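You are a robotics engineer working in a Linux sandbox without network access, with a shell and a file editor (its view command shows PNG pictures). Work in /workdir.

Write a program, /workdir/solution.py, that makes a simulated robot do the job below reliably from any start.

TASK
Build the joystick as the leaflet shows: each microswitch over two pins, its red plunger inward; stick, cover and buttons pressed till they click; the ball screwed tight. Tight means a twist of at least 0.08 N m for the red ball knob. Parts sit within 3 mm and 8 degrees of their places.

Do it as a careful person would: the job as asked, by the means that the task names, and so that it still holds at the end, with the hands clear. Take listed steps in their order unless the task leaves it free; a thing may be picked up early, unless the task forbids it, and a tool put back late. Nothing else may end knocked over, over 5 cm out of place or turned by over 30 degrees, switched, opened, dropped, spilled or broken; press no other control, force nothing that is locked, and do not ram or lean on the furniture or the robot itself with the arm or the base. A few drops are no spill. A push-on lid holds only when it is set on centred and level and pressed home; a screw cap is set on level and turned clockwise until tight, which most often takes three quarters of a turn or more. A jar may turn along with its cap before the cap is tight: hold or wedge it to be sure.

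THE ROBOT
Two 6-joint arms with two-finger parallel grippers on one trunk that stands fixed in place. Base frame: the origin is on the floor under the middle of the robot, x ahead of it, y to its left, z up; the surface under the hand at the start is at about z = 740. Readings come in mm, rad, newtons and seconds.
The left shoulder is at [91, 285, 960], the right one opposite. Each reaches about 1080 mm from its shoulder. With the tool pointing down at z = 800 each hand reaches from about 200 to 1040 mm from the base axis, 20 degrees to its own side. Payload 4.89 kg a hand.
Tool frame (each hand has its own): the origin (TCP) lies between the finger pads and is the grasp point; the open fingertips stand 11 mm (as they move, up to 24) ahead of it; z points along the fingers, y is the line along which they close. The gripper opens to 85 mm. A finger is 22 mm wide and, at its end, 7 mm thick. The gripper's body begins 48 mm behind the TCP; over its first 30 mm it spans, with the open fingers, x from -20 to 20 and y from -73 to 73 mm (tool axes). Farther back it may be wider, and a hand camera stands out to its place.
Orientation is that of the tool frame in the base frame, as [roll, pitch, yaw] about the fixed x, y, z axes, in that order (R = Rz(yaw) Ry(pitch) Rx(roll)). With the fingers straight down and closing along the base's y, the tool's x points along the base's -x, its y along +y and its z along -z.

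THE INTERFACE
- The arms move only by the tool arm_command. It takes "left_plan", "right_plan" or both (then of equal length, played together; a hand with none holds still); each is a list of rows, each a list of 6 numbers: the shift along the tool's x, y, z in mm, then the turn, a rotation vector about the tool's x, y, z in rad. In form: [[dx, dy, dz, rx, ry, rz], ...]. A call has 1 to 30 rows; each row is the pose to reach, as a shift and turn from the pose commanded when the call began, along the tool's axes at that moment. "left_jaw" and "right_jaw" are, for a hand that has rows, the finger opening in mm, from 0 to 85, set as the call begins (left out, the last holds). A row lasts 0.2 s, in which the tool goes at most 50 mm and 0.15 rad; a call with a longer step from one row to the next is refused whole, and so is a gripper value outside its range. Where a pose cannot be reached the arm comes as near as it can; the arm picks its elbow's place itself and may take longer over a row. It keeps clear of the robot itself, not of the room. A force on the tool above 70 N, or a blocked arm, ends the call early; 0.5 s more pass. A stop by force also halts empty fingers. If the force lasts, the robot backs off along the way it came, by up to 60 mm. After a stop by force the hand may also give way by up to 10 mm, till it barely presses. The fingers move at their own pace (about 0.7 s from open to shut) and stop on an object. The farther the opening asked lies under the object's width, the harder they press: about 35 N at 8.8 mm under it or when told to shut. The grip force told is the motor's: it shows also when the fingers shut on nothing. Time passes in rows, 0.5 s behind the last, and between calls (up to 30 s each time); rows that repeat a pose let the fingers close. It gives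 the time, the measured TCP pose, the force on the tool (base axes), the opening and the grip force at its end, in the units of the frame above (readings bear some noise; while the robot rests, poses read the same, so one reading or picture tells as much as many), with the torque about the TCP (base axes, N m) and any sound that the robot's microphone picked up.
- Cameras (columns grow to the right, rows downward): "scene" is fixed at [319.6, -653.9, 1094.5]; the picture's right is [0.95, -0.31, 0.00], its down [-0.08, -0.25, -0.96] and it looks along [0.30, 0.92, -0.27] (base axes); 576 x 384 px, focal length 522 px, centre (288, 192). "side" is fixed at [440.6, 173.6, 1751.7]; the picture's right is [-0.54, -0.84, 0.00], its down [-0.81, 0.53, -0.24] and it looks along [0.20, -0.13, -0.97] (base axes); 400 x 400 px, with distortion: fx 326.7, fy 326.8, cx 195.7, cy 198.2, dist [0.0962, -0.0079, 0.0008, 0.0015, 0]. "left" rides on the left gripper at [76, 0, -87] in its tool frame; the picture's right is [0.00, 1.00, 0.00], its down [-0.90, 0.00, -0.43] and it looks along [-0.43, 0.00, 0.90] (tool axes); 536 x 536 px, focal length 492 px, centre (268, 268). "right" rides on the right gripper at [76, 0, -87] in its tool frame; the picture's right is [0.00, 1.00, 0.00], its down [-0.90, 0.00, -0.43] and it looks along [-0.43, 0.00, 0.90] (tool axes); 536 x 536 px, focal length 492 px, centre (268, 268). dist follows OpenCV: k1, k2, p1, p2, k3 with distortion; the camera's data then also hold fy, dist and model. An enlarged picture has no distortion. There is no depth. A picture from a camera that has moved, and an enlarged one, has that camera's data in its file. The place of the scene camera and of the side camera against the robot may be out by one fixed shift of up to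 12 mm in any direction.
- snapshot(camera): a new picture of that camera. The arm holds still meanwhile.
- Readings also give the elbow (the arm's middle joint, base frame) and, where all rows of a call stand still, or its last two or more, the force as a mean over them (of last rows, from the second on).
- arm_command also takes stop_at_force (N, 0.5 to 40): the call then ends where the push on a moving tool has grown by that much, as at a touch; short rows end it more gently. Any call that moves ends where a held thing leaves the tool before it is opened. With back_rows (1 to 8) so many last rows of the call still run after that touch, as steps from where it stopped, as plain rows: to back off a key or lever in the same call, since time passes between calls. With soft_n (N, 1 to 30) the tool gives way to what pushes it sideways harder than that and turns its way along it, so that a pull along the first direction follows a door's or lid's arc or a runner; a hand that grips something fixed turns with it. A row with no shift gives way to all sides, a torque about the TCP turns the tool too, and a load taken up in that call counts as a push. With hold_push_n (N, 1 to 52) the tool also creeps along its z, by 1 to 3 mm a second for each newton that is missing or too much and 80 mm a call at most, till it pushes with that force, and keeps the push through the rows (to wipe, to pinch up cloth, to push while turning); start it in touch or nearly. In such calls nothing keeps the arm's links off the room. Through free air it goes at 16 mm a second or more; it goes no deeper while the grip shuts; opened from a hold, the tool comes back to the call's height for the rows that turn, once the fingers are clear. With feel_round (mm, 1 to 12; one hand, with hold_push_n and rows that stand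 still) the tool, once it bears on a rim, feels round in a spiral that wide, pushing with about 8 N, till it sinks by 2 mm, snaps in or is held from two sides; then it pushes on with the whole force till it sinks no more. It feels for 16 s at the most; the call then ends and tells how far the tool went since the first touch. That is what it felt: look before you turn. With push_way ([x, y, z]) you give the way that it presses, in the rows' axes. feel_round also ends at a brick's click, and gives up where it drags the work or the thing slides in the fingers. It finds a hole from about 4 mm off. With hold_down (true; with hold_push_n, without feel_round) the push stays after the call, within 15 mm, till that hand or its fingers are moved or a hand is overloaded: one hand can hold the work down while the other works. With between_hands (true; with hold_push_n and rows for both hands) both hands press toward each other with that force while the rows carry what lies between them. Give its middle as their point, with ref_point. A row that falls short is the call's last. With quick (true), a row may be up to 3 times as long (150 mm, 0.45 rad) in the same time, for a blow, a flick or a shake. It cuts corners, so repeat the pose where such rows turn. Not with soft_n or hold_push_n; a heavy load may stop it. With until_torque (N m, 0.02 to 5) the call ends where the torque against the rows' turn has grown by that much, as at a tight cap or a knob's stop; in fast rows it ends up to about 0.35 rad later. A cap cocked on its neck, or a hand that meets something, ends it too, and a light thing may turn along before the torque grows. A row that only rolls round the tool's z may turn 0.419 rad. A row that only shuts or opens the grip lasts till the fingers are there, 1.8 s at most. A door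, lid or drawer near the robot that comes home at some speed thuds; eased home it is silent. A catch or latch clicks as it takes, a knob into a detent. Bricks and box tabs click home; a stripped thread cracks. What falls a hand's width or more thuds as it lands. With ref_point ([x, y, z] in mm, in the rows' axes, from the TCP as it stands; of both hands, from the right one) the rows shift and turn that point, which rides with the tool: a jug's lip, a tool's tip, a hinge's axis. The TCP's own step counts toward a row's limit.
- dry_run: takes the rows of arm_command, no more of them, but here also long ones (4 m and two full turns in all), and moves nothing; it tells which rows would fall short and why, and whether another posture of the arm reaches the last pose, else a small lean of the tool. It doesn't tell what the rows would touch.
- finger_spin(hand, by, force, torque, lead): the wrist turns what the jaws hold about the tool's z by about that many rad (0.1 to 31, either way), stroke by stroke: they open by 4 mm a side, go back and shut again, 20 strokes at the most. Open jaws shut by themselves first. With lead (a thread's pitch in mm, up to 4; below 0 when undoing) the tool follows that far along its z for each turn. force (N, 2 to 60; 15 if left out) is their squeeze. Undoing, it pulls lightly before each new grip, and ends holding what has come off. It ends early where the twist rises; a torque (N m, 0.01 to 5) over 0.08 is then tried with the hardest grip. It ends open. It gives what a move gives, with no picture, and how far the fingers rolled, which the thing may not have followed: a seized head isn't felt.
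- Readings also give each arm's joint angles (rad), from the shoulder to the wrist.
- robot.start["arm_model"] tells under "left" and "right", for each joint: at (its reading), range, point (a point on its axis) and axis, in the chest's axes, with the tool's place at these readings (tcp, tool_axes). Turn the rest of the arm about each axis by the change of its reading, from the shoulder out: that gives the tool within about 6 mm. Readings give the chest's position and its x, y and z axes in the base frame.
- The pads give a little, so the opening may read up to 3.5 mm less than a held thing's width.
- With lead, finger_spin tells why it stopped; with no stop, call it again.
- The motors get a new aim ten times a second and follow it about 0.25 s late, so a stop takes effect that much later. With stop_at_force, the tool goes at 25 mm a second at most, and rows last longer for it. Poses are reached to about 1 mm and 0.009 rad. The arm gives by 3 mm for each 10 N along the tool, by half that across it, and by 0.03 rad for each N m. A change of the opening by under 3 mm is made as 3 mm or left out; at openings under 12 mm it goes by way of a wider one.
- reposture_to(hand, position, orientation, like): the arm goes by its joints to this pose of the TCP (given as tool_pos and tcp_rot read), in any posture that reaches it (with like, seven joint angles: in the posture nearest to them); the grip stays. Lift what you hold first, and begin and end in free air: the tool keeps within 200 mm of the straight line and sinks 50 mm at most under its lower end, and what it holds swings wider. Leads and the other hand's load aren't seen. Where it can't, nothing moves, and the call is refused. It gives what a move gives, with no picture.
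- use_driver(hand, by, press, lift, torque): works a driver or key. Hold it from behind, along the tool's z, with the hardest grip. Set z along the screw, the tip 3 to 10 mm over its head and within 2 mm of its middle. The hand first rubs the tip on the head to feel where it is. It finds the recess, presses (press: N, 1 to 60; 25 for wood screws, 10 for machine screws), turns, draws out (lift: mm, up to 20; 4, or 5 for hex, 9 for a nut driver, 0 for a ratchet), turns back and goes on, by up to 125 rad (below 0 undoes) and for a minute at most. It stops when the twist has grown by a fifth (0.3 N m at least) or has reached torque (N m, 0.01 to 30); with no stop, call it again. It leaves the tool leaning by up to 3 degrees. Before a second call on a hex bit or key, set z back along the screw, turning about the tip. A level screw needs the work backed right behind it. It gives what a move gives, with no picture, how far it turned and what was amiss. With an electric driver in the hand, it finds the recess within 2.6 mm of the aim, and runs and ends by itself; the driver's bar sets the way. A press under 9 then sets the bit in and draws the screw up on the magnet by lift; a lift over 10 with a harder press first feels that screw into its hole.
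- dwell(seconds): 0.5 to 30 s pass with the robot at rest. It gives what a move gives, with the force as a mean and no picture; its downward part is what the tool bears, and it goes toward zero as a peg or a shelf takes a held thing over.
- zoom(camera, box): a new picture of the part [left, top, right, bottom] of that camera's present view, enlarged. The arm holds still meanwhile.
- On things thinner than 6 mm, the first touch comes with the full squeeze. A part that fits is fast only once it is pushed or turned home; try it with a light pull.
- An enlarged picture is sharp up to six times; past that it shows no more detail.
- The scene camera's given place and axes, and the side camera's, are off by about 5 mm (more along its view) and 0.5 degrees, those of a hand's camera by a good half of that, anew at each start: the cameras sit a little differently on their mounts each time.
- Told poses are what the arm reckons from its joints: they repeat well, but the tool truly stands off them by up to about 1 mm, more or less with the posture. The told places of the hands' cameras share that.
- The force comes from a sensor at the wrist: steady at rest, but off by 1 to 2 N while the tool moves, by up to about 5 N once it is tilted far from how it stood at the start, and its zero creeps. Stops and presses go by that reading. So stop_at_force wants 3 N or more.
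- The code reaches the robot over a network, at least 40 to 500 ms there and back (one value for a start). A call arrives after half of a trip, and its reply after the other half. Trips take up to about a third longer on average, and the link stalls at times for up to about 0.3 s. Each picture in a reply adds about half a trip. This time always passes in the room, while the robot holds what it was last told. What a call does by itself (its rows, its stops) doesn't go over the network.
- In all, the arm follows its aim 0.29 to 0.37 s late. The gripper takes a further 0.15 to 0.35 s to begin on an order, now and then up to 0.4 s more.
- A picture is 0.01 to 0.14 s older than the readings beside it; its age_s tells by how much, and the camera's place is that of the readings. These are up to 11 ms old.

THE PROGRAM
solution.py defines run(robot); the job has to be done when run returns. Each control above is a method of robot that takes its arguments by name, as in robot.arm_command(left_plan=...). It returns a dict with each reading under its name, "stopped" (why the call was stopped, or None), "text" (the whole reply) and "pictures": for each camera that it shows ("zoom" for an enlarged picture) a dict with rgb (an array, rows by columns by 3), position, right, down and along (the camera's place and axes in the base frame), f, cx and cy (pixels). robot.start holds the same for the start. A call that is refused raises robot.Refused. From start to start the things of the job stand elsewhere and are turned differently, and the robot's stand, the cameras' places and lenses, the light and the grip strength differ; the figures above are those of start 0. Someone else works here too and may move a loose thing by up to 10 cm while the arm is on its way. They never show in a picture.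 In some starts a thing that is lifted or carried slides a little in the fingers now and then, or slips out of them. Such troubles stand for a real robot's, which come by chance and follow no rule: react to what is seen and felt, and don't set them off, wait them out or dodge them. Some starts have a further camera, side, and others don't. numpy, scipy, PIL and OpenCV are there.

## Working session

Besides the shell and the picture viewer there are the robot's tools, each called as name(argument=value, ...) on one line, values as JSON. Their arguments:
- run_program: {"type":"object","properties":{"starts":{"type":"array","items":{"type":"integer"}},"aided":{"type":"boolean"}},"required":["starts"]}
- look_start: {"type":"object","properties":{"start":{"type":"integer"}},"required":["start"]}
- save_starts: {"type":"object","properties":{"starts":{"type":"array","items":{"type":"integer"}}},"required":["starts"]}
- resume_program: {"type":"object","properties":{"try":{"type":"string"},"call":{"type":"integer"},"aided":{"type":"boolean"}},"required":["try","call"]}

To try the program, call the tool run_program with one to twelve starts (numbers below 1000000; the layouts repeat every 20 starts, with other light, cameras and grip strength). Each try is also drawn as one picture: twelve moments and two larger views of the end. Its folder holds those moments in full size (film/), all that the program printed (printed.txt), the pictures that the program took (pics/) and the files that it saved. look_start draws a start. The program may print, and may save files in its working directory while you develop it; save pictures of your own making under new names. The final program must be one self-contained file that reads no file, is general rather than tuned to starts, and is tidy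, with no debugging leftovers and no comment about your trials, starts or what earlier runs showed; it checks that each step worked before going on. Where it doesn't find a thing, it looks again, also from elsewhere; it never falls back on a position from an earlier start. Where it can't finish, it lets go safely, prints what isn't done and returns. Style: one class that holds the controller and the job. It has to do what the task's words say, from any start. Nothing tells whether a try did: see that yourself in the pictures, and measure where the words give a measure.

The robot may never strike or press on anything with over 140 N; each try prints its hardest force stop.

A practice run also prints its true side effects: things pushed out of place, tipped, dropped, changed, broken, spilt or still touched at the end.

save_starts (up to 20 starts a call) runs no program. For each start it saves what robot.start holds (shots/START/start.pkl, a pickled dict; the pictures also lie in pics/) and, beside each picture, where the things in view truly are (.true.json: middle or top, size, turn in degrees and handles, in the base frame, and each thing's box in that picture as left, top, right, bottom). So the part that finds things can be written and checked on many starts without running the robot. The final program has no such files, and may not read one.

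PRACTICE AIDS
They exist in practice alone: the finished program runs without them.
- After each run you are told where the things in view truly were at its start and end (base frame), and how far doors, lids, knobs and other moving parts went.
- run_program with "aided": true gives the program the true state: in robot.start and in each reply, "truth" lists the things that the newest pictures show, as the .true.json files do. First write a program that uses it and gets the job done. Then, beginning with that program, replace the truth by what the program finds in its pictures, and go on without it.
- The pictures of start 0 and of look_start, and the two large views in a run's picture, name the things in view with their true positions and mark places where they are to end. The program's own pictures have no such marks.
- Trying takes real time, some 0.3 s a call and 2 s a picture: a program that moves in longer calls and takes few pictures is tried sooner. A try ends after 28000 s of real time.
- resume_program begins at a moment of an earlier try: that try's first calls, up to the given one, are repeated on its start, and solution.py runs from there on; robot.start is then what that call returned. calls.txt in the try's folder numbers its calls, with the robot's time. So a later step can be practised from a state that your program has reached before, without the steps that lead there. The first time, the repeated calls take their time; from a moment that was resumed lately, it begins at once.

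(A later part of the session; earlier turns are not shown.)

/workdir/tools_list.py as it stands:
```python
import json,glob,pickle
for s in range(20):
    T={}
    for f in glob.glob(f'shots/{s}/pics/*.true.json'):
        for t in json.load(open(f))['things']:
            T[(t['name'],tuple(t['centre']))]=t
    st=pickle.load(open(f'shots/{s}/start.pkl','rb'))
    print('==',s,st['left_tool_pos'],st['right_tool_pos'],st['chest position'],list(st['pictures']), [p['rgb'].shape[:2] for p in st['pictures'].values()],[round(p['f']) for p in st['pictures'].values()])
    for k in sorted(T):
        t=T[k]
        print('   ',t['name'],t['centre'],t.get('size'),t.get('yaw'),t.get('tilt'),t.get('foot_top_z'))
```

View /workdir/pics/scenes0.png

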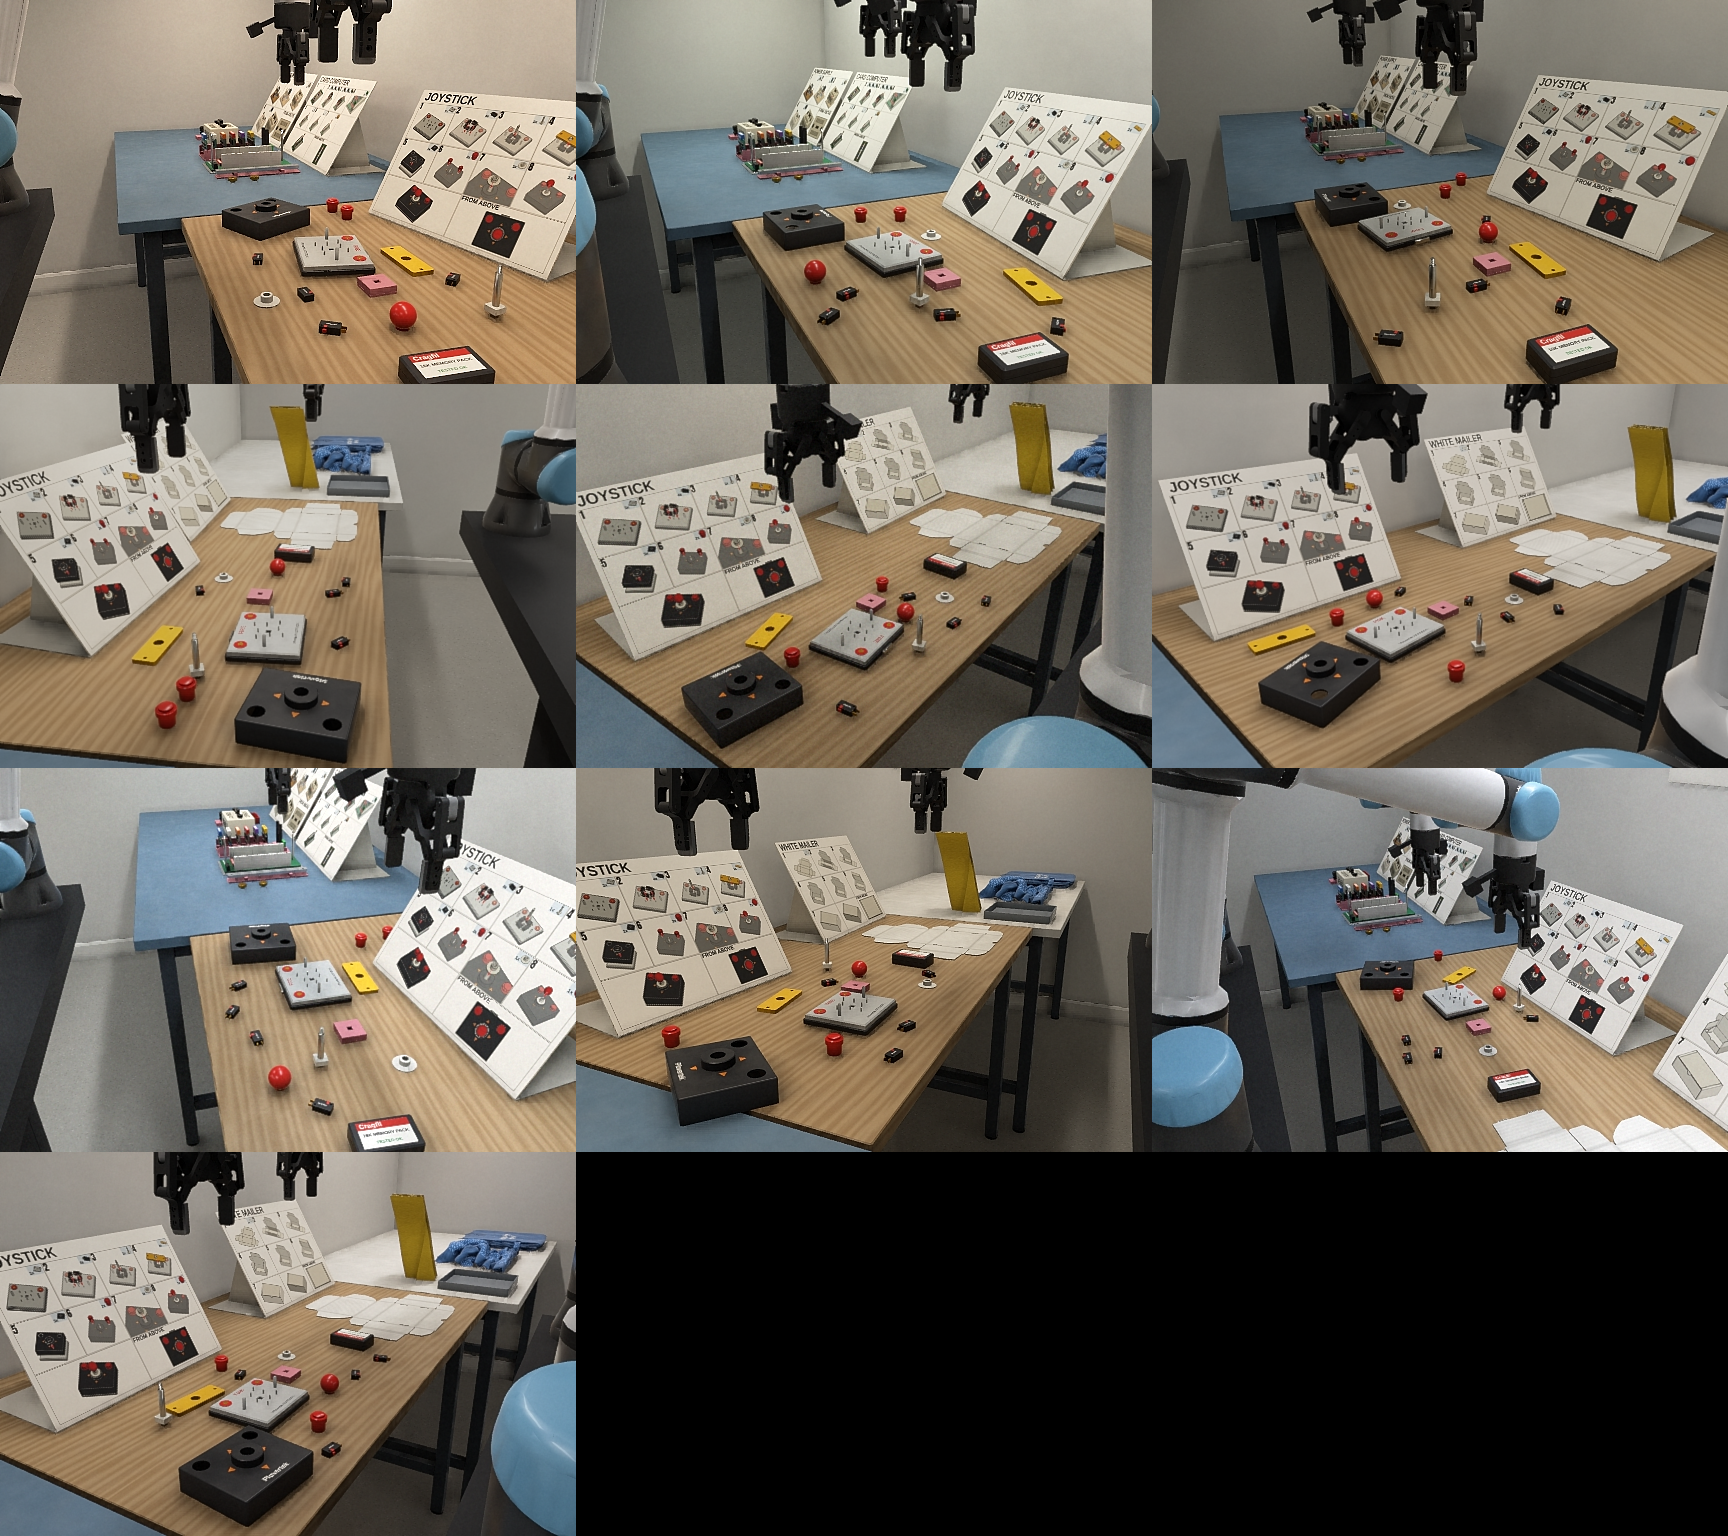

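```bash
cd /workdir; python3 tools_list.py | tail -n +231 | grep -v mailer | cut -c1-170
```

```text
    red ball knob [501.0, -323.0, 758.0] [35.0, 33.0, 36.0] 71.0 0 [740.0, 776.0]
    red fire button [678.0, 107.0, 755.0] [28.0, 28.0, 30.0] 83.0 0 [740.0, 770.0]
    red fire button [741.0, 85.0, 755.0] [28.0, 28.0, 30.0] 163.0 0 [740.0, 770.0]
    steel stick [440.0, -298.0, 778.0] [20.0, 20.0, 76.0] 129.0 0 [740.0, 816.0]
    white dust washer [742.0, -239.0, 746.0] [38.0, 38.0, 12.0] 80.0 0 [740.0, 752.0]
    yellow gate plate [727.0, -69.0, 744.0] [112.0, 40.0, 8.0] -74.0 0 [740.0, 748.0]
== 14 [641.3, 83.7, 998.8] [534.3, -365.2, 1001.5] [-0.1, 0.1, 960.0] ['scene', 'right', 'left', 'side'] [(384, 576), (536, 536), (536, 536), (400, 400)] [528, 492, 492, 
    black memory pack [575.0, -445.0, 753.0] [88.0, 52.0, 26.0] -4.0 0 [740.0, 766.0]
    joystick base [583.0, -86.0, 761.0] [140.0, 124.0, 43.0] -88.0 0 [740.0, 783.0]
    joystick cover [559.0, 108.0, 764.0] [140.0, 120.0, 48.0] -119.0 0 [740.0, 788.0]
    microswitch [441.0, -51.0, 745.0] [35.0, 19.0, 10.0] 170.0 0 [740.0, 750.0]
    microswitch [589.0, -324.0, 745.0] [35.0, 19.0, 10.0] 139.0 0 [740.0, 750.0]
    microswitch [700.0, -378.0, 745.0] [35.0, 19.0, 10.0] 117.0 0 [740.0, 750.0]
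    microswitch [705.0, -275.0, 745.0] [35.0, 19.0, 10.0] 70.0 0 [740.0, 750.0]
    pink stick holder [613.0, -214.0, 747.0] [44.0, 44.0, 14.0] -90.0 0 [740.0, 754.0]
    red ball knob [766.0, -219.0, 758.0] [35.0, 33.0, 36.0] -144.0 0 [740.0, 776.0]
    red fire button [739.0, 24.0, 755.0] [28.0, 28.0, 30.0] 9.0 0 [740.0, 770.0]
    red fire button [762.0, -85.0, 755.0] [28.0, 28.0, 30.0] -91.0 0 [740.0, 770.0]
    steel stick [685.0, -113.0, 778.0] [20.0, 20.0, 76.0] -65.0 0 [740.0, 816.0]
    white dust washer [425.0, -116.0, 746.0] [38.0, 38.0, 12.0] 54.0 0 [740.0, 752.0]
    yellow gate plate [508.0, -231.0, 744.0] [112.0, 40.0, 8.0] 43.0 0 [740.0, 748.0]
== 15 [599.4, 207.2, 1035.9] [590.4, -301.9, 996.0] [0.0, -0.0, 959.9] ['scene', 'right', 'left', 'side'] [(384, 576), (536, 536), (536, 536), (400, 400)] [528, 492, 492,
    black memory pack [625.0, -395.0, 753.0] [88.0, 52.0, 26.0] -4.0 0 [740.0, 766.0]
    joystick base [650.0, -46.0, 761.0] [140.0, 124.0, 43.0] -89.0 0 [740.0, 783.0]
    joystick cover [573.0, 236.0, 764.0] [140.0, 120.0, 48.0] 99.0 0 [740.0, 788.0]
    microswitch [490.0, 83.0, 745.0] [35.0, 19.0, 10.0] -98.0 0 [740.0, 750.0]
    microswitch [544.0, 36.0, 745.0] [35.0, 19.0, 10.0] 111.0 0 [740.0, 750.0]
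    microswitch [555.0, -161.0, 745.0] [35.0, 19.0, 10.0] -57.0 0 [740.0, 750.0]
    microswitch [653.0, -301.0, 745.0] [35.0, 19.0, 10.0] 178.0 0 [740.0, 750.0]
    pink stick holder [663.0, -164.0, 747.0] [44.0, 44.0, 14.0] -90.0 0 [740.0, 754.0]
    red ball knob [771.0, -147.0, 758.0] [35.0, 33.0, 36.0] -35.0 0 [740.0, 776.0]
    red fire button [566.0, 92.0, 755.0] [28.0, 28.0, 30.0] 128.0 0 [740.0, 770.0]
    red fire button [657.0, 77.0, 755.0] [28.0, 28.0, 30.0] 128.0 0 [740.0, 770.0]
    steel stick [717.0, 67.0, 778.0] [20.0, 20.0, 76.0] -46.0 0 [740.0, 816.0]
    white dust washer [530.0, -301.0, 746.0] [38.0, 38.0, 12.0] -10.0 0 [740.0, 752.0]
    yellow gate plate [776.0, -32.0, 744.0] [112.0, 40.0, 8.0] -90.0 0 [740.0, 748.0]
== 16 [586.6, 271.4, 1025.3] [555.9, -337.9, 1009.6] [-0.1, 0.1, 960.1] ['scene', 'right', 'left', 'side'] [(384, 576), (536, 536), (536, 536), (400, 400)] [484, 492, 492
    black memory pack [675.0, -345.0, 753.0] [88.0, 52.0, 26.0] -4.0 0 [740.0, 766.0]
    joystick base [725.0, -1.0, 761.0] [140.0, 124.0, 43.0] -177.0 0 [740.0, 783.0]
    joystick cover [595.0, 223.0, 764.0] [140.0, 120.0, 48.0] -10.0 0 [740.0, 788.0]
    microswitch [595.0, -297.0, 745.0] [35.0, 19.0, 10.0] -15.0 0 [740.0, 750.0]
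    microswitch [722.0, -192.0, 745.0] [35.0, 19.0, 10.0] -43.0 0 [740.0, 750.0]
    microswitch [828.0, -264.0, 745.0] [35.0, 19.0, 10.0] 5.0 0 [740.0, 750.0]
    microswitch [830.0, 95.0, 745.0] [35.0, 19.0, 10.0] -171.0 0 [740.0, 750.0]
    red ball knob [653.0, -151.0, 758.0] [35.0, 33.0, 36.0] -112.0 0 [740.0, 776.0]
    red fire button [719.0, 123.0, 755.0] [28.0, 28.0, 30.0] 2.0 0 [740.0, 770.0]
    red fire button [826.0, 261.0, 755.0] [28.0, 28.0, 30.0] 54.0 0 [740.0, 770.0]
    steel stick [566.0, -99.0, 778.0] [20.0, 20.0, 76.0] 169.0 0 [740.0, 816.0]
    white dust washer [678.0, -257.0, 746.0] [38.0, 38.0, 12.0] 18.0 0 [740.0, 752.0]
    yellow gate plate [554.0, 14.0, 744.0] [112.0, 40.0, 8.0] -97.0 0 [740.0, 748.0]
== 17 [551.6, 100.3, 1003.5] [488.0, -276.5, 1088.3] [0.0, -0.0, 959.9] ['scene', 'right', 'left', 'side'] [(384, 576), (536, 536), (536, 536), (400, 400)] [528, 492, 492
    black memory pack [625.0, -445.0, 753.0] [88.0, 52.0, 26.0] -4.0 0 [740.0, 766.0]
    joystick base [632.0, -69.0, 761.0] [140.0, 124.0, 43.0] -100.0 0 [740.0, 783.0]
    joystick cover [584.0, 163.0, 764.0] [140.0, 120.0, 48.0] 176.0 0 [740.0, 788.0]
    microswitch [462.0, -4.0, 745.0] [35.0, 19.0, 10.0] 117.0 0 [740.0, 750.0]
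    microswitch [471.0, -71.0, 745.0] [35.0, 19.0, 10.0] 110.0 0 [740.0, 750.0]
    microswitch [586.0, -275.0, 745.0] [35.0, 19.0, 10.0] -174.0 0 [740.0, 750.0]
    microswitch [740.0, -165.0, 745.0] [35.0, 19.0, 10.0] 89.0 0 [740.0, 750.0]
    pink stick holder [663.0, -214.0, 747.0] [44.0, 44.0, 14.0] -90.0 0 [740.0, 754.0]
    red ball knob [497.0, -212.0, 758.0] [35.0, 33.0, 36.0] 88.0 0 [740.0, 776.0]
    red fire button [729.0, 70.0, 755.0] [28.0, 28.0, 30.0] -10.0 0 [740.0, 770.0]
    red fire button [780.0, 84.0, 755.0] [28.0, 28.0, 30.0] 50.0 0 [740.0, 770.0]
    steel stick [584.0, -335.0, 778.0] [20.0, 20.0, 76.0] -100.0 0 [740.0, 816.0]
    white dust washer [700.0, -348.0, 746.0] [38.0, 38.0, 12.0] -51.0 0 [740.0, 752.0]
    yellow gate plate [769.0, -34.0, 744.0] [112.0, 40.0, 8.0] -104.0 0 [740.0, 748.0]
== 18 [648.9, 308.1, 1050.7] [573.8, -251.4, 997.3] [-0.0, -0.1, 960.0] ['scene', 'right', 'left', 'side'] [(384, 576), (536, 536), (536, 536), (400, 400)] [464, 492, 492
    black memory pack [525.0, -295.0, 753.0] [88.0, 52.0, 26.0] -4.0 0 [740.0, 766.0]
    joystick base [531.0, 65.0, 761.0] [140.0, 124.0, 43.0] -91.0 0 [740.0, 783.0]
    joystick cover [521.0, 357.0, 764.0] [140.0, 120.0, 48.0] 9.0 0 [740.0, 788.0]
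    microswitch [387.0, 108.0, 745.0] [35.0, 19.0, 10.0] -115.0 0 [740.0, 750.0]
    microswitch [408.0, -86.0, 745.0] [35.0, 19.0, 10.0] -163.0 0 [740.0, 750.0]
    microswitch [497.0, -77.0, 745.0] [35.0, 19.0, 10.0] 88.0 0 [740.0, 750.0]
    microswitch [519.0, -171.0, 745.0] [35.0, 19.0, 10.0] -29.0 0 [740.0, 750.0]
    pink stick holder [563.0, -64.0, 747.0] [44.0, 44.0, 14.0] -90.0 0 [740.0, 754.0]
    red ball knob [549.0, 181.0, 758.0] [35.0, 33.0, 36.0] 131.0 0 [740.0, 776.0]
    red fire button [406.0, 299.0, 755.0] [28.0, 28.0, 30.0] 177.0 0 [740.0, 770.0]
    red fire button [613.0, 201.0, 755.0] [28.0, 28.0, 30.0] 150.0 0 [740.0, 770.0]
    steel stick [423.0, -5.0, 778.0] [20.0, 20.0, 76.0] -140.0 0 [740.0, 816.0]
    white dust washer [583.0, -143.0, 746.0] [38.0, 38.0, 12.0] 145.0 0 [740.0, 752.0]
    yellow gate plate [671.0, 24.0, 744.0] [112.0, 40.0, 8.0] -102.0 0 [740.0, 748.0]
== 19 [586.1, 311.9, 1018.9] [601.8, -180.0, 1047.9] [-0.0, 0.1, 959.9] ['scene', 'right', 'left', 'side'] [(384, 576), (536, 536), (536, 536), (400, 400)] [528, 492, 492
    black memory pack [625.0, -395.0, 753.0] [88.0, 52.0, 26.0] -4.0 0 [740.0, 766.0]
    brass thumb nut [600.0, 563.0, 746.0] [25.0, 25.0, 13.0] 90.0 0 [740.0, 753.0]
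    brass thumb nut [662.0, 563.0, 746.0] [25.0, 25.0, 13.0] 90.0 0 [740.0, 753.0]
    joystick base [700.0, -29.0, 761.0] [140.0, 124.0, 43.0] 146.0 0 [740.0, 783.0]
    joystick cover [649.0, 186.0, 764.0] [140.0, 120.0, 48.0] -3.0 0 [740.0, 788.0]
    microswitch [496.0, -170.0, 745.0] [35.0, 19.0, 10.0] 97.0 0 [740.0, 750.0]
    microswitch [546.0, -94.0, 745.0] [35.0, 19.0, 10.0] -7.0 0 [740.0, 750.0]
    microswitch [581.0, 24.0, 745.0] [35.0, 19.0, 10.0] 91.0 0 [740.0, 750.0]
    microswitch [658.0, -321.0, 745.0] [35.0, 19.0, 10.0] 28.0 0 [740.0, 750.0]
    pink stick holder [663.0, -164.0, 747.0] [44.0, 44.0, 14.0] -90.0 0 [740.0, 754.0]
    red ball knob [560.0, -156.0, 758.0] [35.0, 33.0, 36.0] -116.0 0 [740.0, 776.0]
    red fire button [772.0, 230.0, 755.0] [28.0, 28.0, 30.0] -39.0 0 [740.0, 770.0]
    red fire button [787.0, 127.0, 755.0] [28.0, 28.0, 30.0] 125.0 0 [740.0, 770.0]
    steel stick [463.0, -86.0, 778.0] [20.0, 20.0, 76.0] 3.0 0 [740.0, 816.0]
    white dust washer [514.0, 20.0, 746.0] [38.0, 38.0, 12.0] -133.0 0 [740.0, 752.0]
    yellow gate plate [837.0, -287.0, 744.0] [112.0, 40.0, 8.0] 129.0 0 [740.0, 748.0]
```

```bash
mkdir -p /workdir/dev; cd /workdir; cat > dev/lib0.py <<'E'
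import numpy as np, cv2, pickle, json
from scipy.spatial.transform import Rotation as Rot

def down(yaw_deg=0.0):
    return Rot.from_euler('z', yaw_deg, degrees=True).as_matrix() @ np.diag([-1.0, 1.0, -1.0])

class Ctl:
    def __init__(s, robot):
        s.r = robot; s.last = robot.start; s.n = 0
    def pose(s, h):
        return np.array(s.last[h+'_tool_pos'], float), Rot.from_euler('xyz', s.last[h+'_tcp_rot']).as_matrix()
    def call(s, name, **kw):
        out = getattr(s.r, name)(**kw)
        if 'left_tool_pos' in out: s.last = out
        return out
    def rows(s, h, p, R, step=45., turn=0.14):
        p0, R0 = s.pose(h)
        d = R0.T @ (np.asarray(p, float) - p0); w = Rot.from_matrix(R0.T @ R).as_rotvec()
        n = max(1, int(np.ceil(max(np.linalg.norm(d)/step, np.linalg.norm(w)/turn))))
        return [list(np.r_[d, w]*(i+1)/n) for i in range(n)]
    def move(s, h, p, R=None, jaw=None, step=45., **kw):
        if R is None: R = s.pose(h)[1]
        while True:
            rows = s.rows(h, p, R, step)
            a = {h+'_plan': rows[:30]}
            if jaw is not None: a[h+'_jaw'] = jaw
            out = s.call('arm_command', **a, **kw)
            if len(rows) <= 30 or out['stopped']: return out
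    def save(s, pic, name):
        cv2.imwrite(name+'.png', pic['rgb'][..., ::-1])
        json.dump({k: (np.asarray(v).tolist()) for k, v in pic.items() if k != 'rgb'}, open(name+'.json', 'w'))
    def snap(s, cam, name=None):
        out = s.call('snapshot', camera=cam); pic = out['pictures'][cam]
        if name: s.save(pic, name)
        return pic
    def zoom(s, cam, box, name=None):
        out = s.call('zoom', camera=cam, box=[int(round(b)) for b in box]); pic = out['pictures']['zoom']
        if name: s.save(pic, name)
        return pic
def project(pic, P):
    d = np.asarray(P, float) - pic['position']
    z = d @ pic['along']
    return np.stack([pic['cx'] + pic['f']*(d@pic['right'])/z, pic['cy'] + pic['f']*(d@pic['down'])/z], -1)
E
cat dev/lib0.py > solution.py; cat >> solution.py <<'E'

def run(robot):
    c = Ctl(robot)
    print(robot.start['truth'])
    R = Rot.from_euler('y', -35, degrees=True).as_matrix() @ down(0)
    o = c.move('left', [560, 420, 1050], down(0))
    print(o['text']); print(o.keys(), o['pictures'].keys())
    o = c.move('right', [560, -40, 960], R)
    print(o['text'])
    pic = c.snap('right', 'leaf')
    for i, box in enumerate([[40,100,270,330],[270,100,500,330]]):
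        p = c.zoom('right', box, f'leafz{i}')
        print({k:(v if k!='rgb' else v.shape) for k,v in p.items()})
    print(c.last['text'])
E
```

```text
(no output)
```

run_program(starts=[10], aided=true)

```text
start 10: the program ran to its end; ended at 4 s after 5 calls; force stops 0; side effects: none; picture: runs/002_start10/film.png
truly, at the start (base frame, mm): joystick base middle [617.0, 14.0, 761.0], turned -90.0 degrees; microswitch middle [488.0, -137.0, 745.0], turned -145.0 degrees; microswitch middle [462.0, -210.0, 745.0], turned 118.0 degrees; microswitch middle [467.0, -40.0, 745.0], turned -165.0 degrees; microswitch middle [431.0, 117.0, 745.0], turned -143.0 degrees; yellow gate plate middle [676.0, -235.0, 744.0], turned 84.0 degrees; white dust washer middle [430.0, 56.0, 746.0], turned 180.0 degrees; steel stick middle [587.0, -261.0, 778.0], turned 18.0 degrees; joystick cover middle [548.0, 206.0, 764.0], turned -91.0 degrees; red fire button middle [649.0, 282.0, 755.0], turned 45.0 degrees; red fire button middle [676.0, 122.0, 755.0], turned 61.0 degrees; red ball knob middle [536.0, -266.0, 758.0], turned -88.0 degrees; pink stick holder middle [613.0, -114.0, 747.0], turned -90.0 degrees; black memory pack middle [575.0, -345.0, 753.0], turned -4.0 degrees; white mailer left inner wall middle [545.0, -441.0, 741.0], turned to 0.0 degrees (shut 90.0, open 0.0); joystick leaflet middle [888.0, -37.0, 873.0], turned -85.0 degrees
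truly, at the end (base frame, mm): joystick base middle [617.0, 14.0, 761.0], turned -90.0 degrees; microswitch middle [488.0, -137.0, 745.0], turned -145.0 degrees; microswitch middle [462.0, -210.0, 745.0], turned 118.0 degrees; microswitch middle [467.0, -40.0, 745.0], turned -165.0 degrees; microswitch middle [431.0, 117.0, 745.0], turned -143.0 degrees; yellow gate plate middle [676.0, -235.0, 744.0], turned 84.0 degrees; white dust washer middle [430.0, 56.0, 746.0], turned 180.0 degrees; steel stick middle [587.0, -261.0, 778.0], turned 18.0 degrees; joystick cover middle [548.0, 206.0, 764.0], turned -91.0 degrees; red fire button middle [649.0, 282.0, 755.0], turned 45.0 degrees; red fire button middle [676.0, 122.0, 755.0], turned 61.0 degrees; red ball knob middle [536.0, -266.0, 758.0], turned -88.0 degrees; pink stick holder middle [613.0, -114.0, 747.0], turned -90.0 degrees; joystick leaflet middle [888.0, -37.0, 873.0], turned -85.0 degrees; black memory pack middle [575.0, -345.0, 753.0], turned -4.0 degrees
truly, parts that move: white mailer left inner wall turns from 90 (shut) to 0 (open) degrees: 0 at the start, 0 to 0 on the way, 0 at the end

dict_keys(['stopped', 'text', 'time_s', 'left_tool_pos', 'left_tcp_rot', 'left_wrist_force', 'left_ft_torque', 'left_finger_gap', 'left_finger_force', 'left_joint angles', 'left_elbow', 'right_tool_pos', 'right_tcp_rot', 'right_wrist_force', 'right_ft_torque', 'right_finger_gap', 'right_finger_force', 'right_joint angles', 'right_elbow', "left joints allow a turn about the tool's z of", 'chest position', 'chest axes', 'truth', 'pictures']) dict_keys([])
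time_s: 3.1
left_tool_pos: [559.7, 419.9, 1050.1]
left_tcp_rot: [-3.141, 0.0, 3.138]
left_wrist_force: [-0.5, -0.7, -0.2]
left_ft_torque: [0.1, -0.08, -0.03]
left_finger_gap: 85.1
left_finger_force: 0.1
left_joint angles: [-0.271, 0.002, 0.0, 1.808, 1.81, 1.571, -0.274]
left_elbow: [63.0, 413.8, 1385.0]
right_tool_pos: [559.6, -40.1, 960.2]
right_tcp_rot: [-3.138, 0.609, 3.14]
right_wrist_force: [-1.7, 0.2, 1.7]
right_ft_torque: [0.01, -0.06, -0.02]
right_finger_gap: 85.1
right_finger_force: 0.1
right_joint angles: [0.553, 0.302, 0.0, 1.988, 2.822, 1.88, 0.471]
right_elbow: [163.8, -348.1, 1366.0]
right joints allow a turn about the tool's z of: [2.443, -3.491]
chest position: [-0.2, -0.1, 960.1]
chest axes: [[1.0, 0.0, 0.0], [0.0, 1.0, 0.0], [0.0, 0.0, 1.0]]
{'position': array([447.4, -41.1, 987.3]), 'right': array([ 0.0013,  1.    , -0.002 ]), 'down': array([0.4937, 0.0011, 0.8697]), 'along': array([ 0.8697, -0.0022, -0.4936]), 'f': 1146.3, 'cx': 531.3, 'cy': 391.5, 'age_s': 0.042, 'rgb': (536, 536, 3)}
{'position': array([447.6, -41.5, 987.4]), 'right': array([ 0.0015,  1.    , -0.0022]), 'down': array([0.4936, 0.0011, 0.8697]), 'along': array([ 0.8697, -0.0024, -0.4936]), 'f': 1146.3, 'cx': -4.7, 'cy': 391.5, 'age_s': 0.053, 'rgb': (536, 536, 3)}
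time_s: 3.1
left_tool_pos: [559.7, 419.9, 1050.1]
left_tcp_rot: [-3.141, 0.0, 3.138]
left_wrist_force: [-0.5, -0.7, -0.2]
left_ft_torque: [0.1, -0.08, -0.03]
left_finger_gap: 85.1
left_finger_force: 0.1
left_joint angles: [-0.271, 0.002, 0.0, 1.808, 1.81, 1.571, -0.274]
left_elbow: [63.0, 413.8, 1385.0]
right_tool_pos: [559.6, -40.1, 960.2]
right_tcp_rot: [-3.138, 0.609, 3.14]
right_wrist_force: [-1.7, 0.2, 1.7]
right_ft_torque: [0.01, -0.06, -0.02]
right_finger_gap: 85.1
right_finger_force: 0.1
right_joint angles: [0.553, 0.302, 0.0, 1.988, 2.822, 1.88, 0.471]
right_elbow: [163.8, -348.1, 1366.0]
right joints allow a turn about the tool's z of: [2.443, -3.491]
chest position: [-0.2, -0.1, 960.1]
chest axes: [[1.0, 0.0, 0.0], [0.0, 1.0, 0.0], [0.0, 0.0, 1.0]]
```

```bash
cd /workdir; ls -R runs/002_start10 | head -50; cat runs/002_start10/calls.txt; head -c 1500 runs/002_start10/printed.txt
```

```text
runs/002_start10:
calls.txt
film
film.png
leaf.json
leaf.png
leafz0.json
leafz0.png
leafz1.json
leafz1.png
pics
printed.txt
solution.py

runs/002_start10/film:
00_0s.png
01_0s.png
02_0s.png
03_0s.png
04_0s.png
05_0s.png
06_4s.png
07_4s.png
08_4s.png
09_4s.png
10_4s.png
11_4s.png

runs/002_start10/pics:
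000_left.json
000_left.png
000_right.json
000_right.png
000_scene.json
000_scene.png
000_side.json
000_side.png
003_right.json
003_right.png
004_zoom.json
004_zoom.png
005_zoom.json
005_zoom.png
1 1.4 s arm_command
2 3.1 s arm_command
3 3.3 s snapshot
4 3.5 s zoom
5 3.7 s zoom
[{'name': 'joystick base', 'centre': [617.0, 14.0, 761.0], 'size': [140.0, 124.0, 43.0], 'yaw': -90.0, 'tilt': 0, 'foot_top_z': [740.0, 783.0]}, {'name': 'microswitch', 'centre': [488.0, -137.0, 745.0], 'size': [35.0, 19.0, 10.0], 'yaw': -145.0, 'tilt': 0, 'foot_top_z': [740.0, 750.0]}, {'name': 'microswitch', 'centre': [462.0, -210.0, 745.0], 'size': [35.0, 19.0, 10.0], 'yaw': 118.0, 'tilt': 0, 'foot_top_z': [740.0, 750.0]}, {'name': 'microswitch', 'centre': [467.0, -40.0, 745.0], 'size': [35.0, 19.0, 10.0], 'yaw': -165.0, 'tilt': 0, 'foot_top_z': [740.0, 750.0]}, {'name': 'microswitch', 'centre': [431.0, 117.0, 745.0], 'size': [35.0, 19.0, 10.0], 'yaw': -143.0, 'tilt': 0, 'foot_top_z': [740.0, 750.0]}, {'name': 'yellow gate plate', 'centre': [676.0, -235.0, 744.0], 'size': [112.0, 40.0, 8.0], 'yaw': 84.0, 'tilt': 0, 'foot_top_z': [740.0, 748.0]}, {'name': 'white dust washer', 'centre': [430.0, 56.0, 746.0], 'size': [38.0, 38.0, 12.0], 'yaw': 180.0, 'tilt': 0, 'foot_top_z': [740.0, 752.0]}, {'name': 'steel stick', 'centre': [587.0, -261.0, 778.0], 'size': [20.0, 20.0, 76.0], 'yaw': 18.0, 'tilt': 0, 'foot_top_z': [740.0, 816.0]}, {'name': 'joystick cover', 'centre': [548.0, 206.0, 764.0], 'size': [140.0, 120.0, 48.0], 'yaw': -91.0, 'tilt': 0, 'foot_top_z': [740.0, 788.0]}, {'name': 'red fire button', 'centre': [649.0, 282.0, 755.0], 'size': [28.0, 28.0, 30.0], 'yaw': 45.0, 'tilt': 0, 'foot_top_z': [740.0, 770.0]}, {'name': 'red fire button', 'centre': [676.0, 122.0, 755.0], '
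```

View /workdir/runs/002_start10/leaf.png

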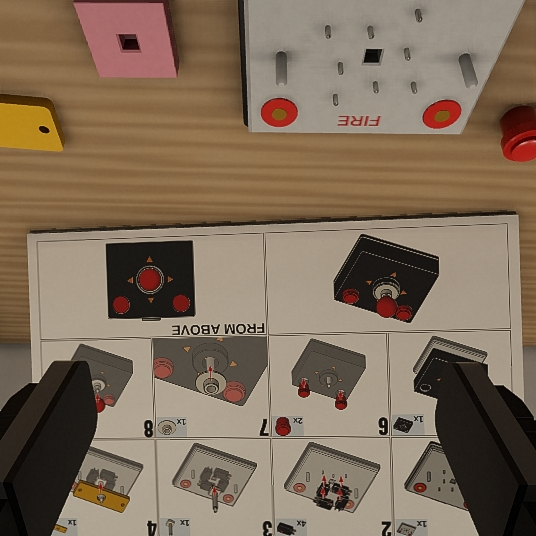

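```bash
cd /workdir; cat >> dev/lib0.py <<'E'
CAM = np.array([76., 0, -87]); ALONG = np.array([-0.43, 0, 0.903])
def view_pose(target, dist, pitch, yaw):
    R = Rot.from_euler('z', yaw, degrees=True).as_matrix() @ Rot.from_euler('y', pitch, degrees=True).as_matrix() @ down(0)
    cam = np.asarray(target, float) - dist * (R @ ALONG)
    return cam - R @ CAM, R
def zoom_at(c, h, P, size_mm, name):
    p, R = c.pose(h)
    pic = dict(position=p + R@CAM, along=R@ALONG, right=R@np.array([0,1.,0]), down=R@np.array([-0.903,0,-0.43]), f=492, cx=268, cy=268)
    u = project(pic, P); r = max(45, 492*size_mm/2/((np.asarray(P)-pic['position'])@pic['along']))
    r=min(r,267); u=np.clip(u,r,536-r)
    return c.zoom(h, [u[0]-r, u[1]-r, u[0]+r, u[1]+r], name)
E
cat dev/lib0.py > solution.py; cat >> solution.py <<'E'

def run(robot):
    c = Ctl(robot)
    T = robot.start['truth']
    g = lambda n: [np.array(t['centre']) for t in T if t['name']==n]
    o = c.move('left', [500, 480, 1050], down(0))
    R = Rot.from_euler('y', -58, degrees=True).as_matrix() @ down(0)
    o = c.move('right', [560, -50, 960], R)
    pic = c.snap('right', 'leaf')
    for j in range(3):
      for i in range(4):
        x=30+i*120; y=60+j*105
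        c.zoom('right', [x-5,y-5,x+125,y+125], f'leafz{j}{i}')
    for n,size in [('joystick base',170),('microswitch',50),('yellow gate plate',130),('steel stick',100),('red ball knob',60),('pink stick holder',70),('white dust washer',60),('red fire button',60),('joystick cover',190)]:
        P = g(n)[0]
        h = 'right' if P[1] < 100 else 'left'
        if h=='left': c.move('right',[500,-400,1000],down(0))
        for k,(pitch,yaw) in enumerate([(25.5,0),(-30,0),(-30,60),(-30,-60)]):
            if h=='left' and k==3: continue
            p,R = view_pose(P, 250, pitch, yaw)
            if p[2]<860:
                p,R = view_pose(P, 330, pitch, yaw)
            c.move(h, p, R)
            zoom_at(c,h,P,size,n.split()[-1]+str(k))
        c.move(h, c.pose(h)[0]+[0,0,50], down(0))
E
```

```text
(no output)
```

run_program(starts=[10], aided=true)

```text
start 10: the program ran to its end; ended at 132 s after 94 calls; force stops 0; side effects: none; picture: runs/003_start10/film.png
truly, at the start (base frame, mm): joystick base middle [617.0, 14.0, 761.0], turned -90.0 degrees; microswitch middle [488.0, -137.0, 745.0], turned -145.0 degrees; microswitch middle [462.0, -210.0, 745.0], turned 118.0 degrees; microswitch middle [467.0, -40.0, 745.0], turned -165.0 degrees; microswitch middle [431.0, 117.0, 745.0], turned -143.0 degrees; yellow gate plate middle [676.0, -235.0, 744.0], turned 84.0 degrees; white dust washer middle [430.0, 56.0, 746.0], turned 180.0 degrees; steel stick middle [587.0, -261.0, 778.0], turned 18.0 degrees; joystick cover middle [548.0, 206.0, 764.0], turned -91.0 degrees; red fire button middle [649.0, 282.0, 755.0], turned 45.0 degrees; red fire button middle [676.0, 122.0, 755.0], turned 61.0 degrees; red ball knob middle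 [536.0, -266.0, 758.0], turned -88.0 degrees; pink stick holder middle [613.0, -114.0, 747.0], turned -90.0 degrees; black memory pack middle [575.0, -345.0, 753.0], turned -4.0 degrees; white mailer left inner wall middle [545.0, -441.0, 741.0], turned to 0.0 degrees (shut 90.0, open 0.0); joystick leaflet middle [888.0, -37.0, 873.0], turned -85.0 degrees
truly, at the end (base frame, mm): joystick base middle [617.0, 14.0, 761.0], turned -90.0 degrees; microswitch middle [488.0, -137.0, 745.0], turned -145.0 degrees; microswitch middle [462.0, -210.0, 745.0], turned 118.0 degrees; microswitch middle [467.0, -40.0, 745.0], turned -165.0 degrees; microswitch middle [431.0, 117.0, 745.0], turned -143.0 degrees; yellow gate plate middle [676.0, -235.0, 744.0], turned 84.0 degrees; white dust washer middle [430.0, 56.0, 746.0], turned 180.0 degrees; steel stick middle [587.0, -261.0, 778.0], turned 18.0 degrees; joystick cover middle [548.0, 206.0, 764.0], turned -91.0 degrees; red fire button middle [649.0, 282.0, 755.0], turned 45.0 degrees; red fire button middle [676.0, 122.0, 755.0], turned 61.0 degrees; red ball knob middle [536.0, -266.0, 758.0], turned -88.0 degrees; black memory pack middle [575.0, -345.0, 753.0], turned -4.0 degrees; white mailer left inner wall middle [545.0, -441.0, 741.0], turned to 0.0 degrees (shut 90.0, open 0.0); white mailer left wall top middle [545.0, -470.0, 741.0], turned to 0.0 degrees (shut 90.0, open 0.0); white mailer left outer wall middle [545.0, -500.0, 741.0], turned to -0.0 degrees (shut 90.0, open 0.0)
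truly, parts that move: white mailer left inner wall turns from 90 (shut) to 0 (open) degrees: 0 at the start, 0 to 0 on the way, 0 at the end; white mailer left wall top turns from 90 (shut) to 0 (open) degrees: 0 at the start, 0 to 0 on the way, 0 at the end; white mailer left front ear turns from 90 (shut) to 0 (open) degrees: -0 at the start, -0 to -0 on the way, -0 at the end; white mailer left back ear turns from 90 (shut) to 0 (open) degrees: 0 at the start, 0 to 0 on the way, 0 at the end; white mailer left outer wall turns from 90 (shut) to 0 (open) degrees: -0 at the start, -0 to -0 on the way, -0 at the end
```

```bash
cd /workdir; cat > dev/mont.py <<'E'
import sys
from PIL import Image, ImageDraw
import os
def mont(files,out,cols,size=None,rot=0,label=False):
    ims=[Image.open(f).convert('RGB').rotate(rot) for f in files]
    w,h=(size,int(size*ims[0].size[1]/ims[0].size[0])) if size else ims[0].size
    W=Image.new('RGB',(w*cols,h*((len(ims)+cols-1)//cols)))
    for i,im in enumerate(ims):
        im=im.resize((w,h),Image.LANCZOS)
        if label: ImageDraw.Draw(im).text((3,3),os.path.basename(files[i]),fill=(0,255,0))
        W.paste(im,((i%cols)*w,(i//cols)*h))
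    W.save(out)
if __name__=='__main__':
    out,cols,size=sys.argv[1],int(sys.argv[2]),int(sys.argv[3])
    mont(sys.argv[4:],out,cols,size or None,label=True)
E
python3 -c "
import sys; sys.path.insert(0,'dev')
from mont import mont
d='runs/003_start10/'
mont([d+f'leafz{j}{i}.png' for j in (2,1,0) for i in (3,2,1,0)],'pics/leaf.png',4,480,rot=180)
"
```

```text
(no output)
```

View /workdir/pics/leaf.png

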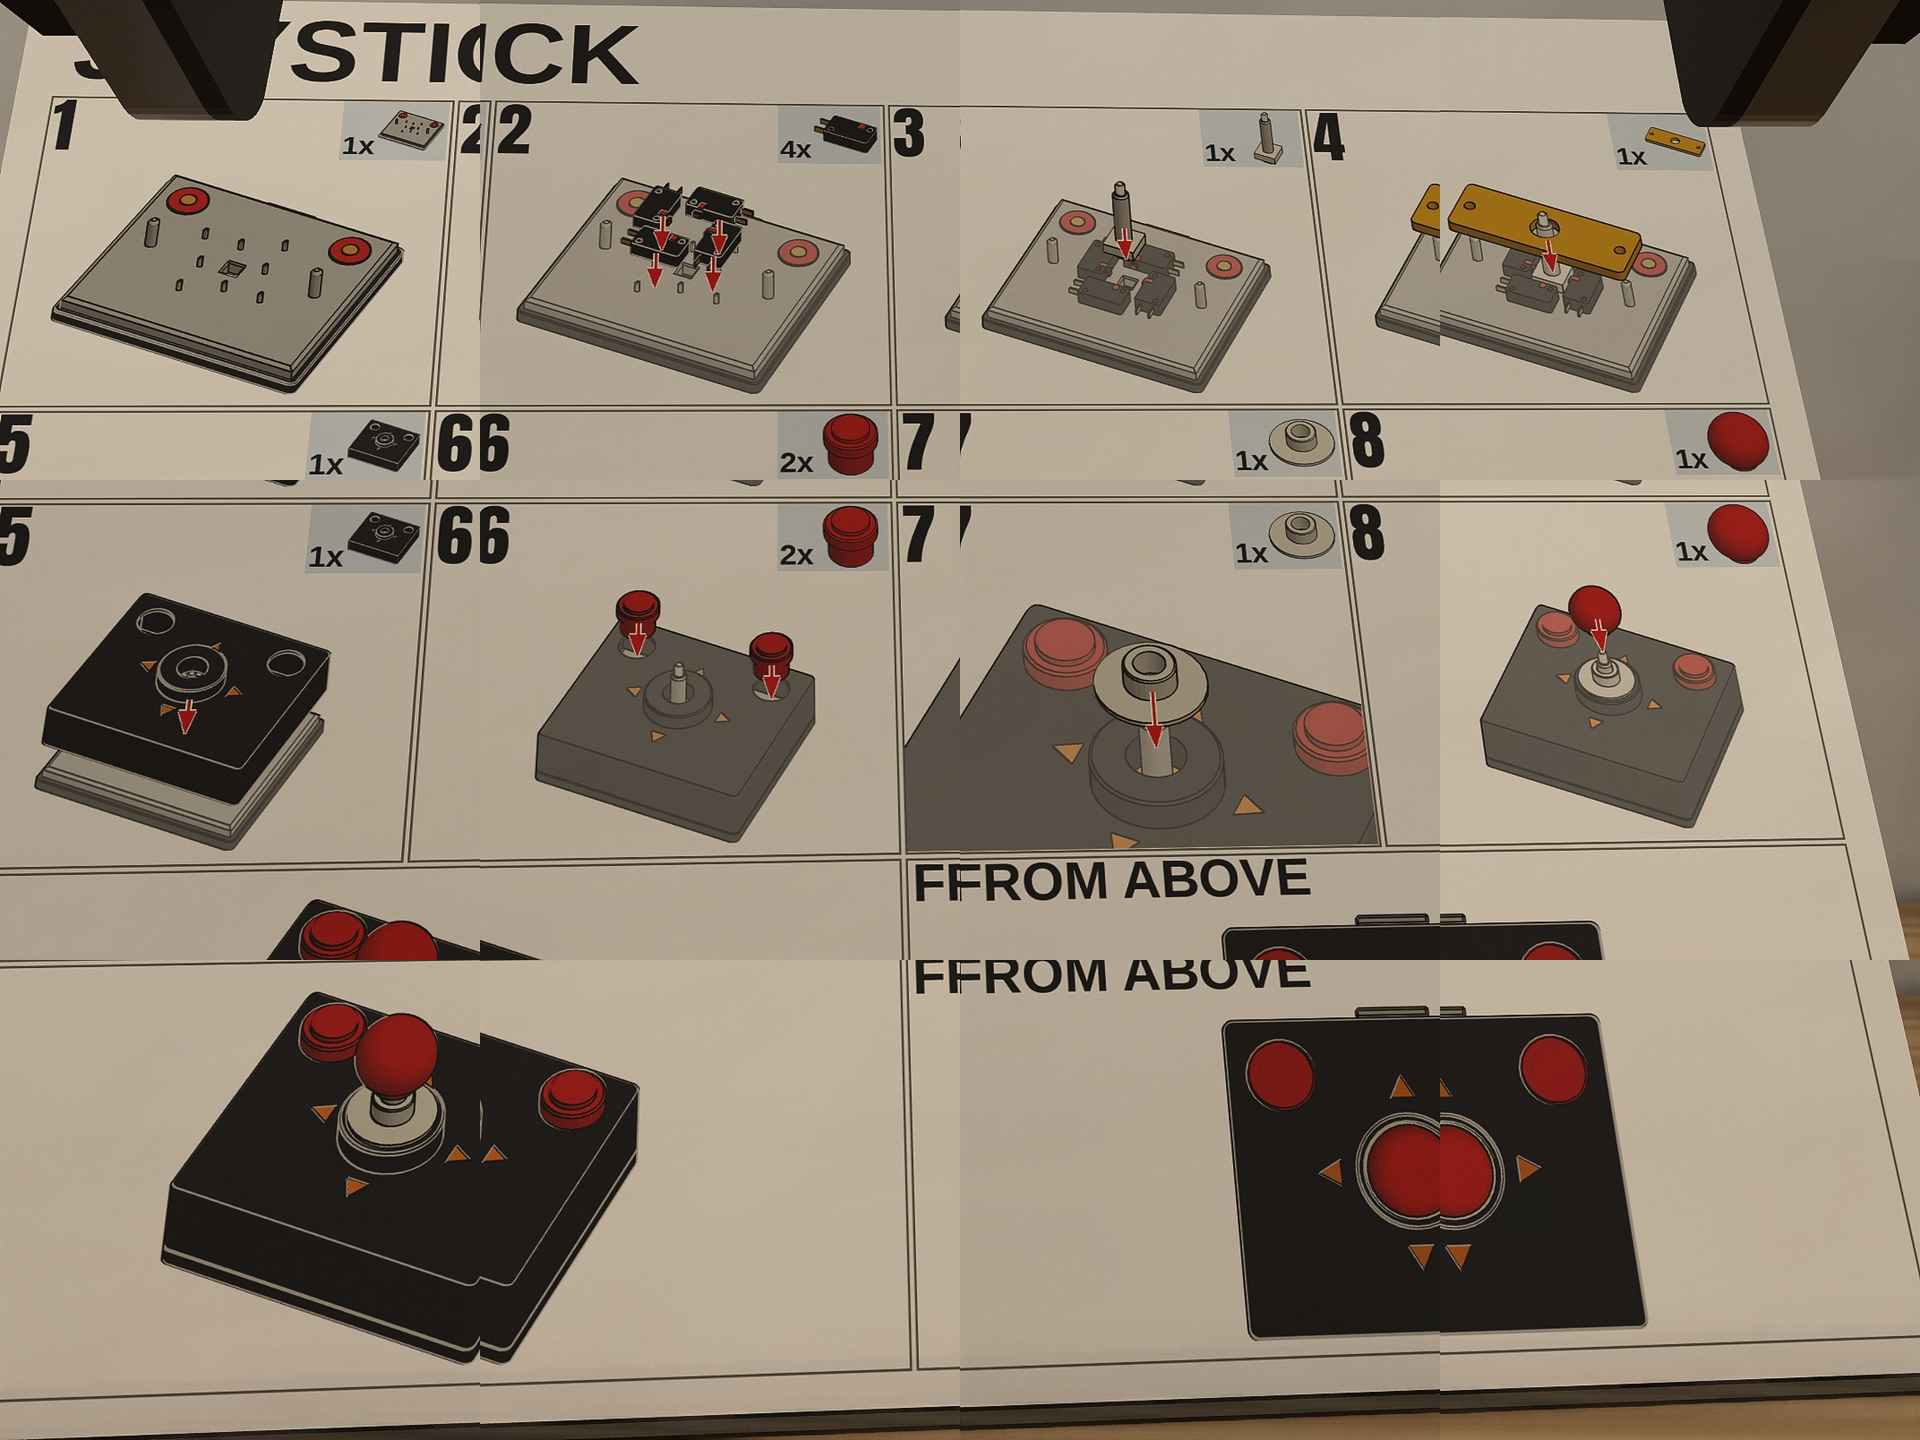

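```bash
cd /workdir; d=runs/003_start10; python3 dev/mont.py pics/p1.png 4 480 $d/base?.png $d/microswitch?.png $d/stick?.png; python3 dev/mont.py pics/p2.png 4 400 $d/plate?.png $d/knob?.png $d/holder?.png $d/washer?.png $d/button?.png $d/cover?.png
```

```text
(no output)
```

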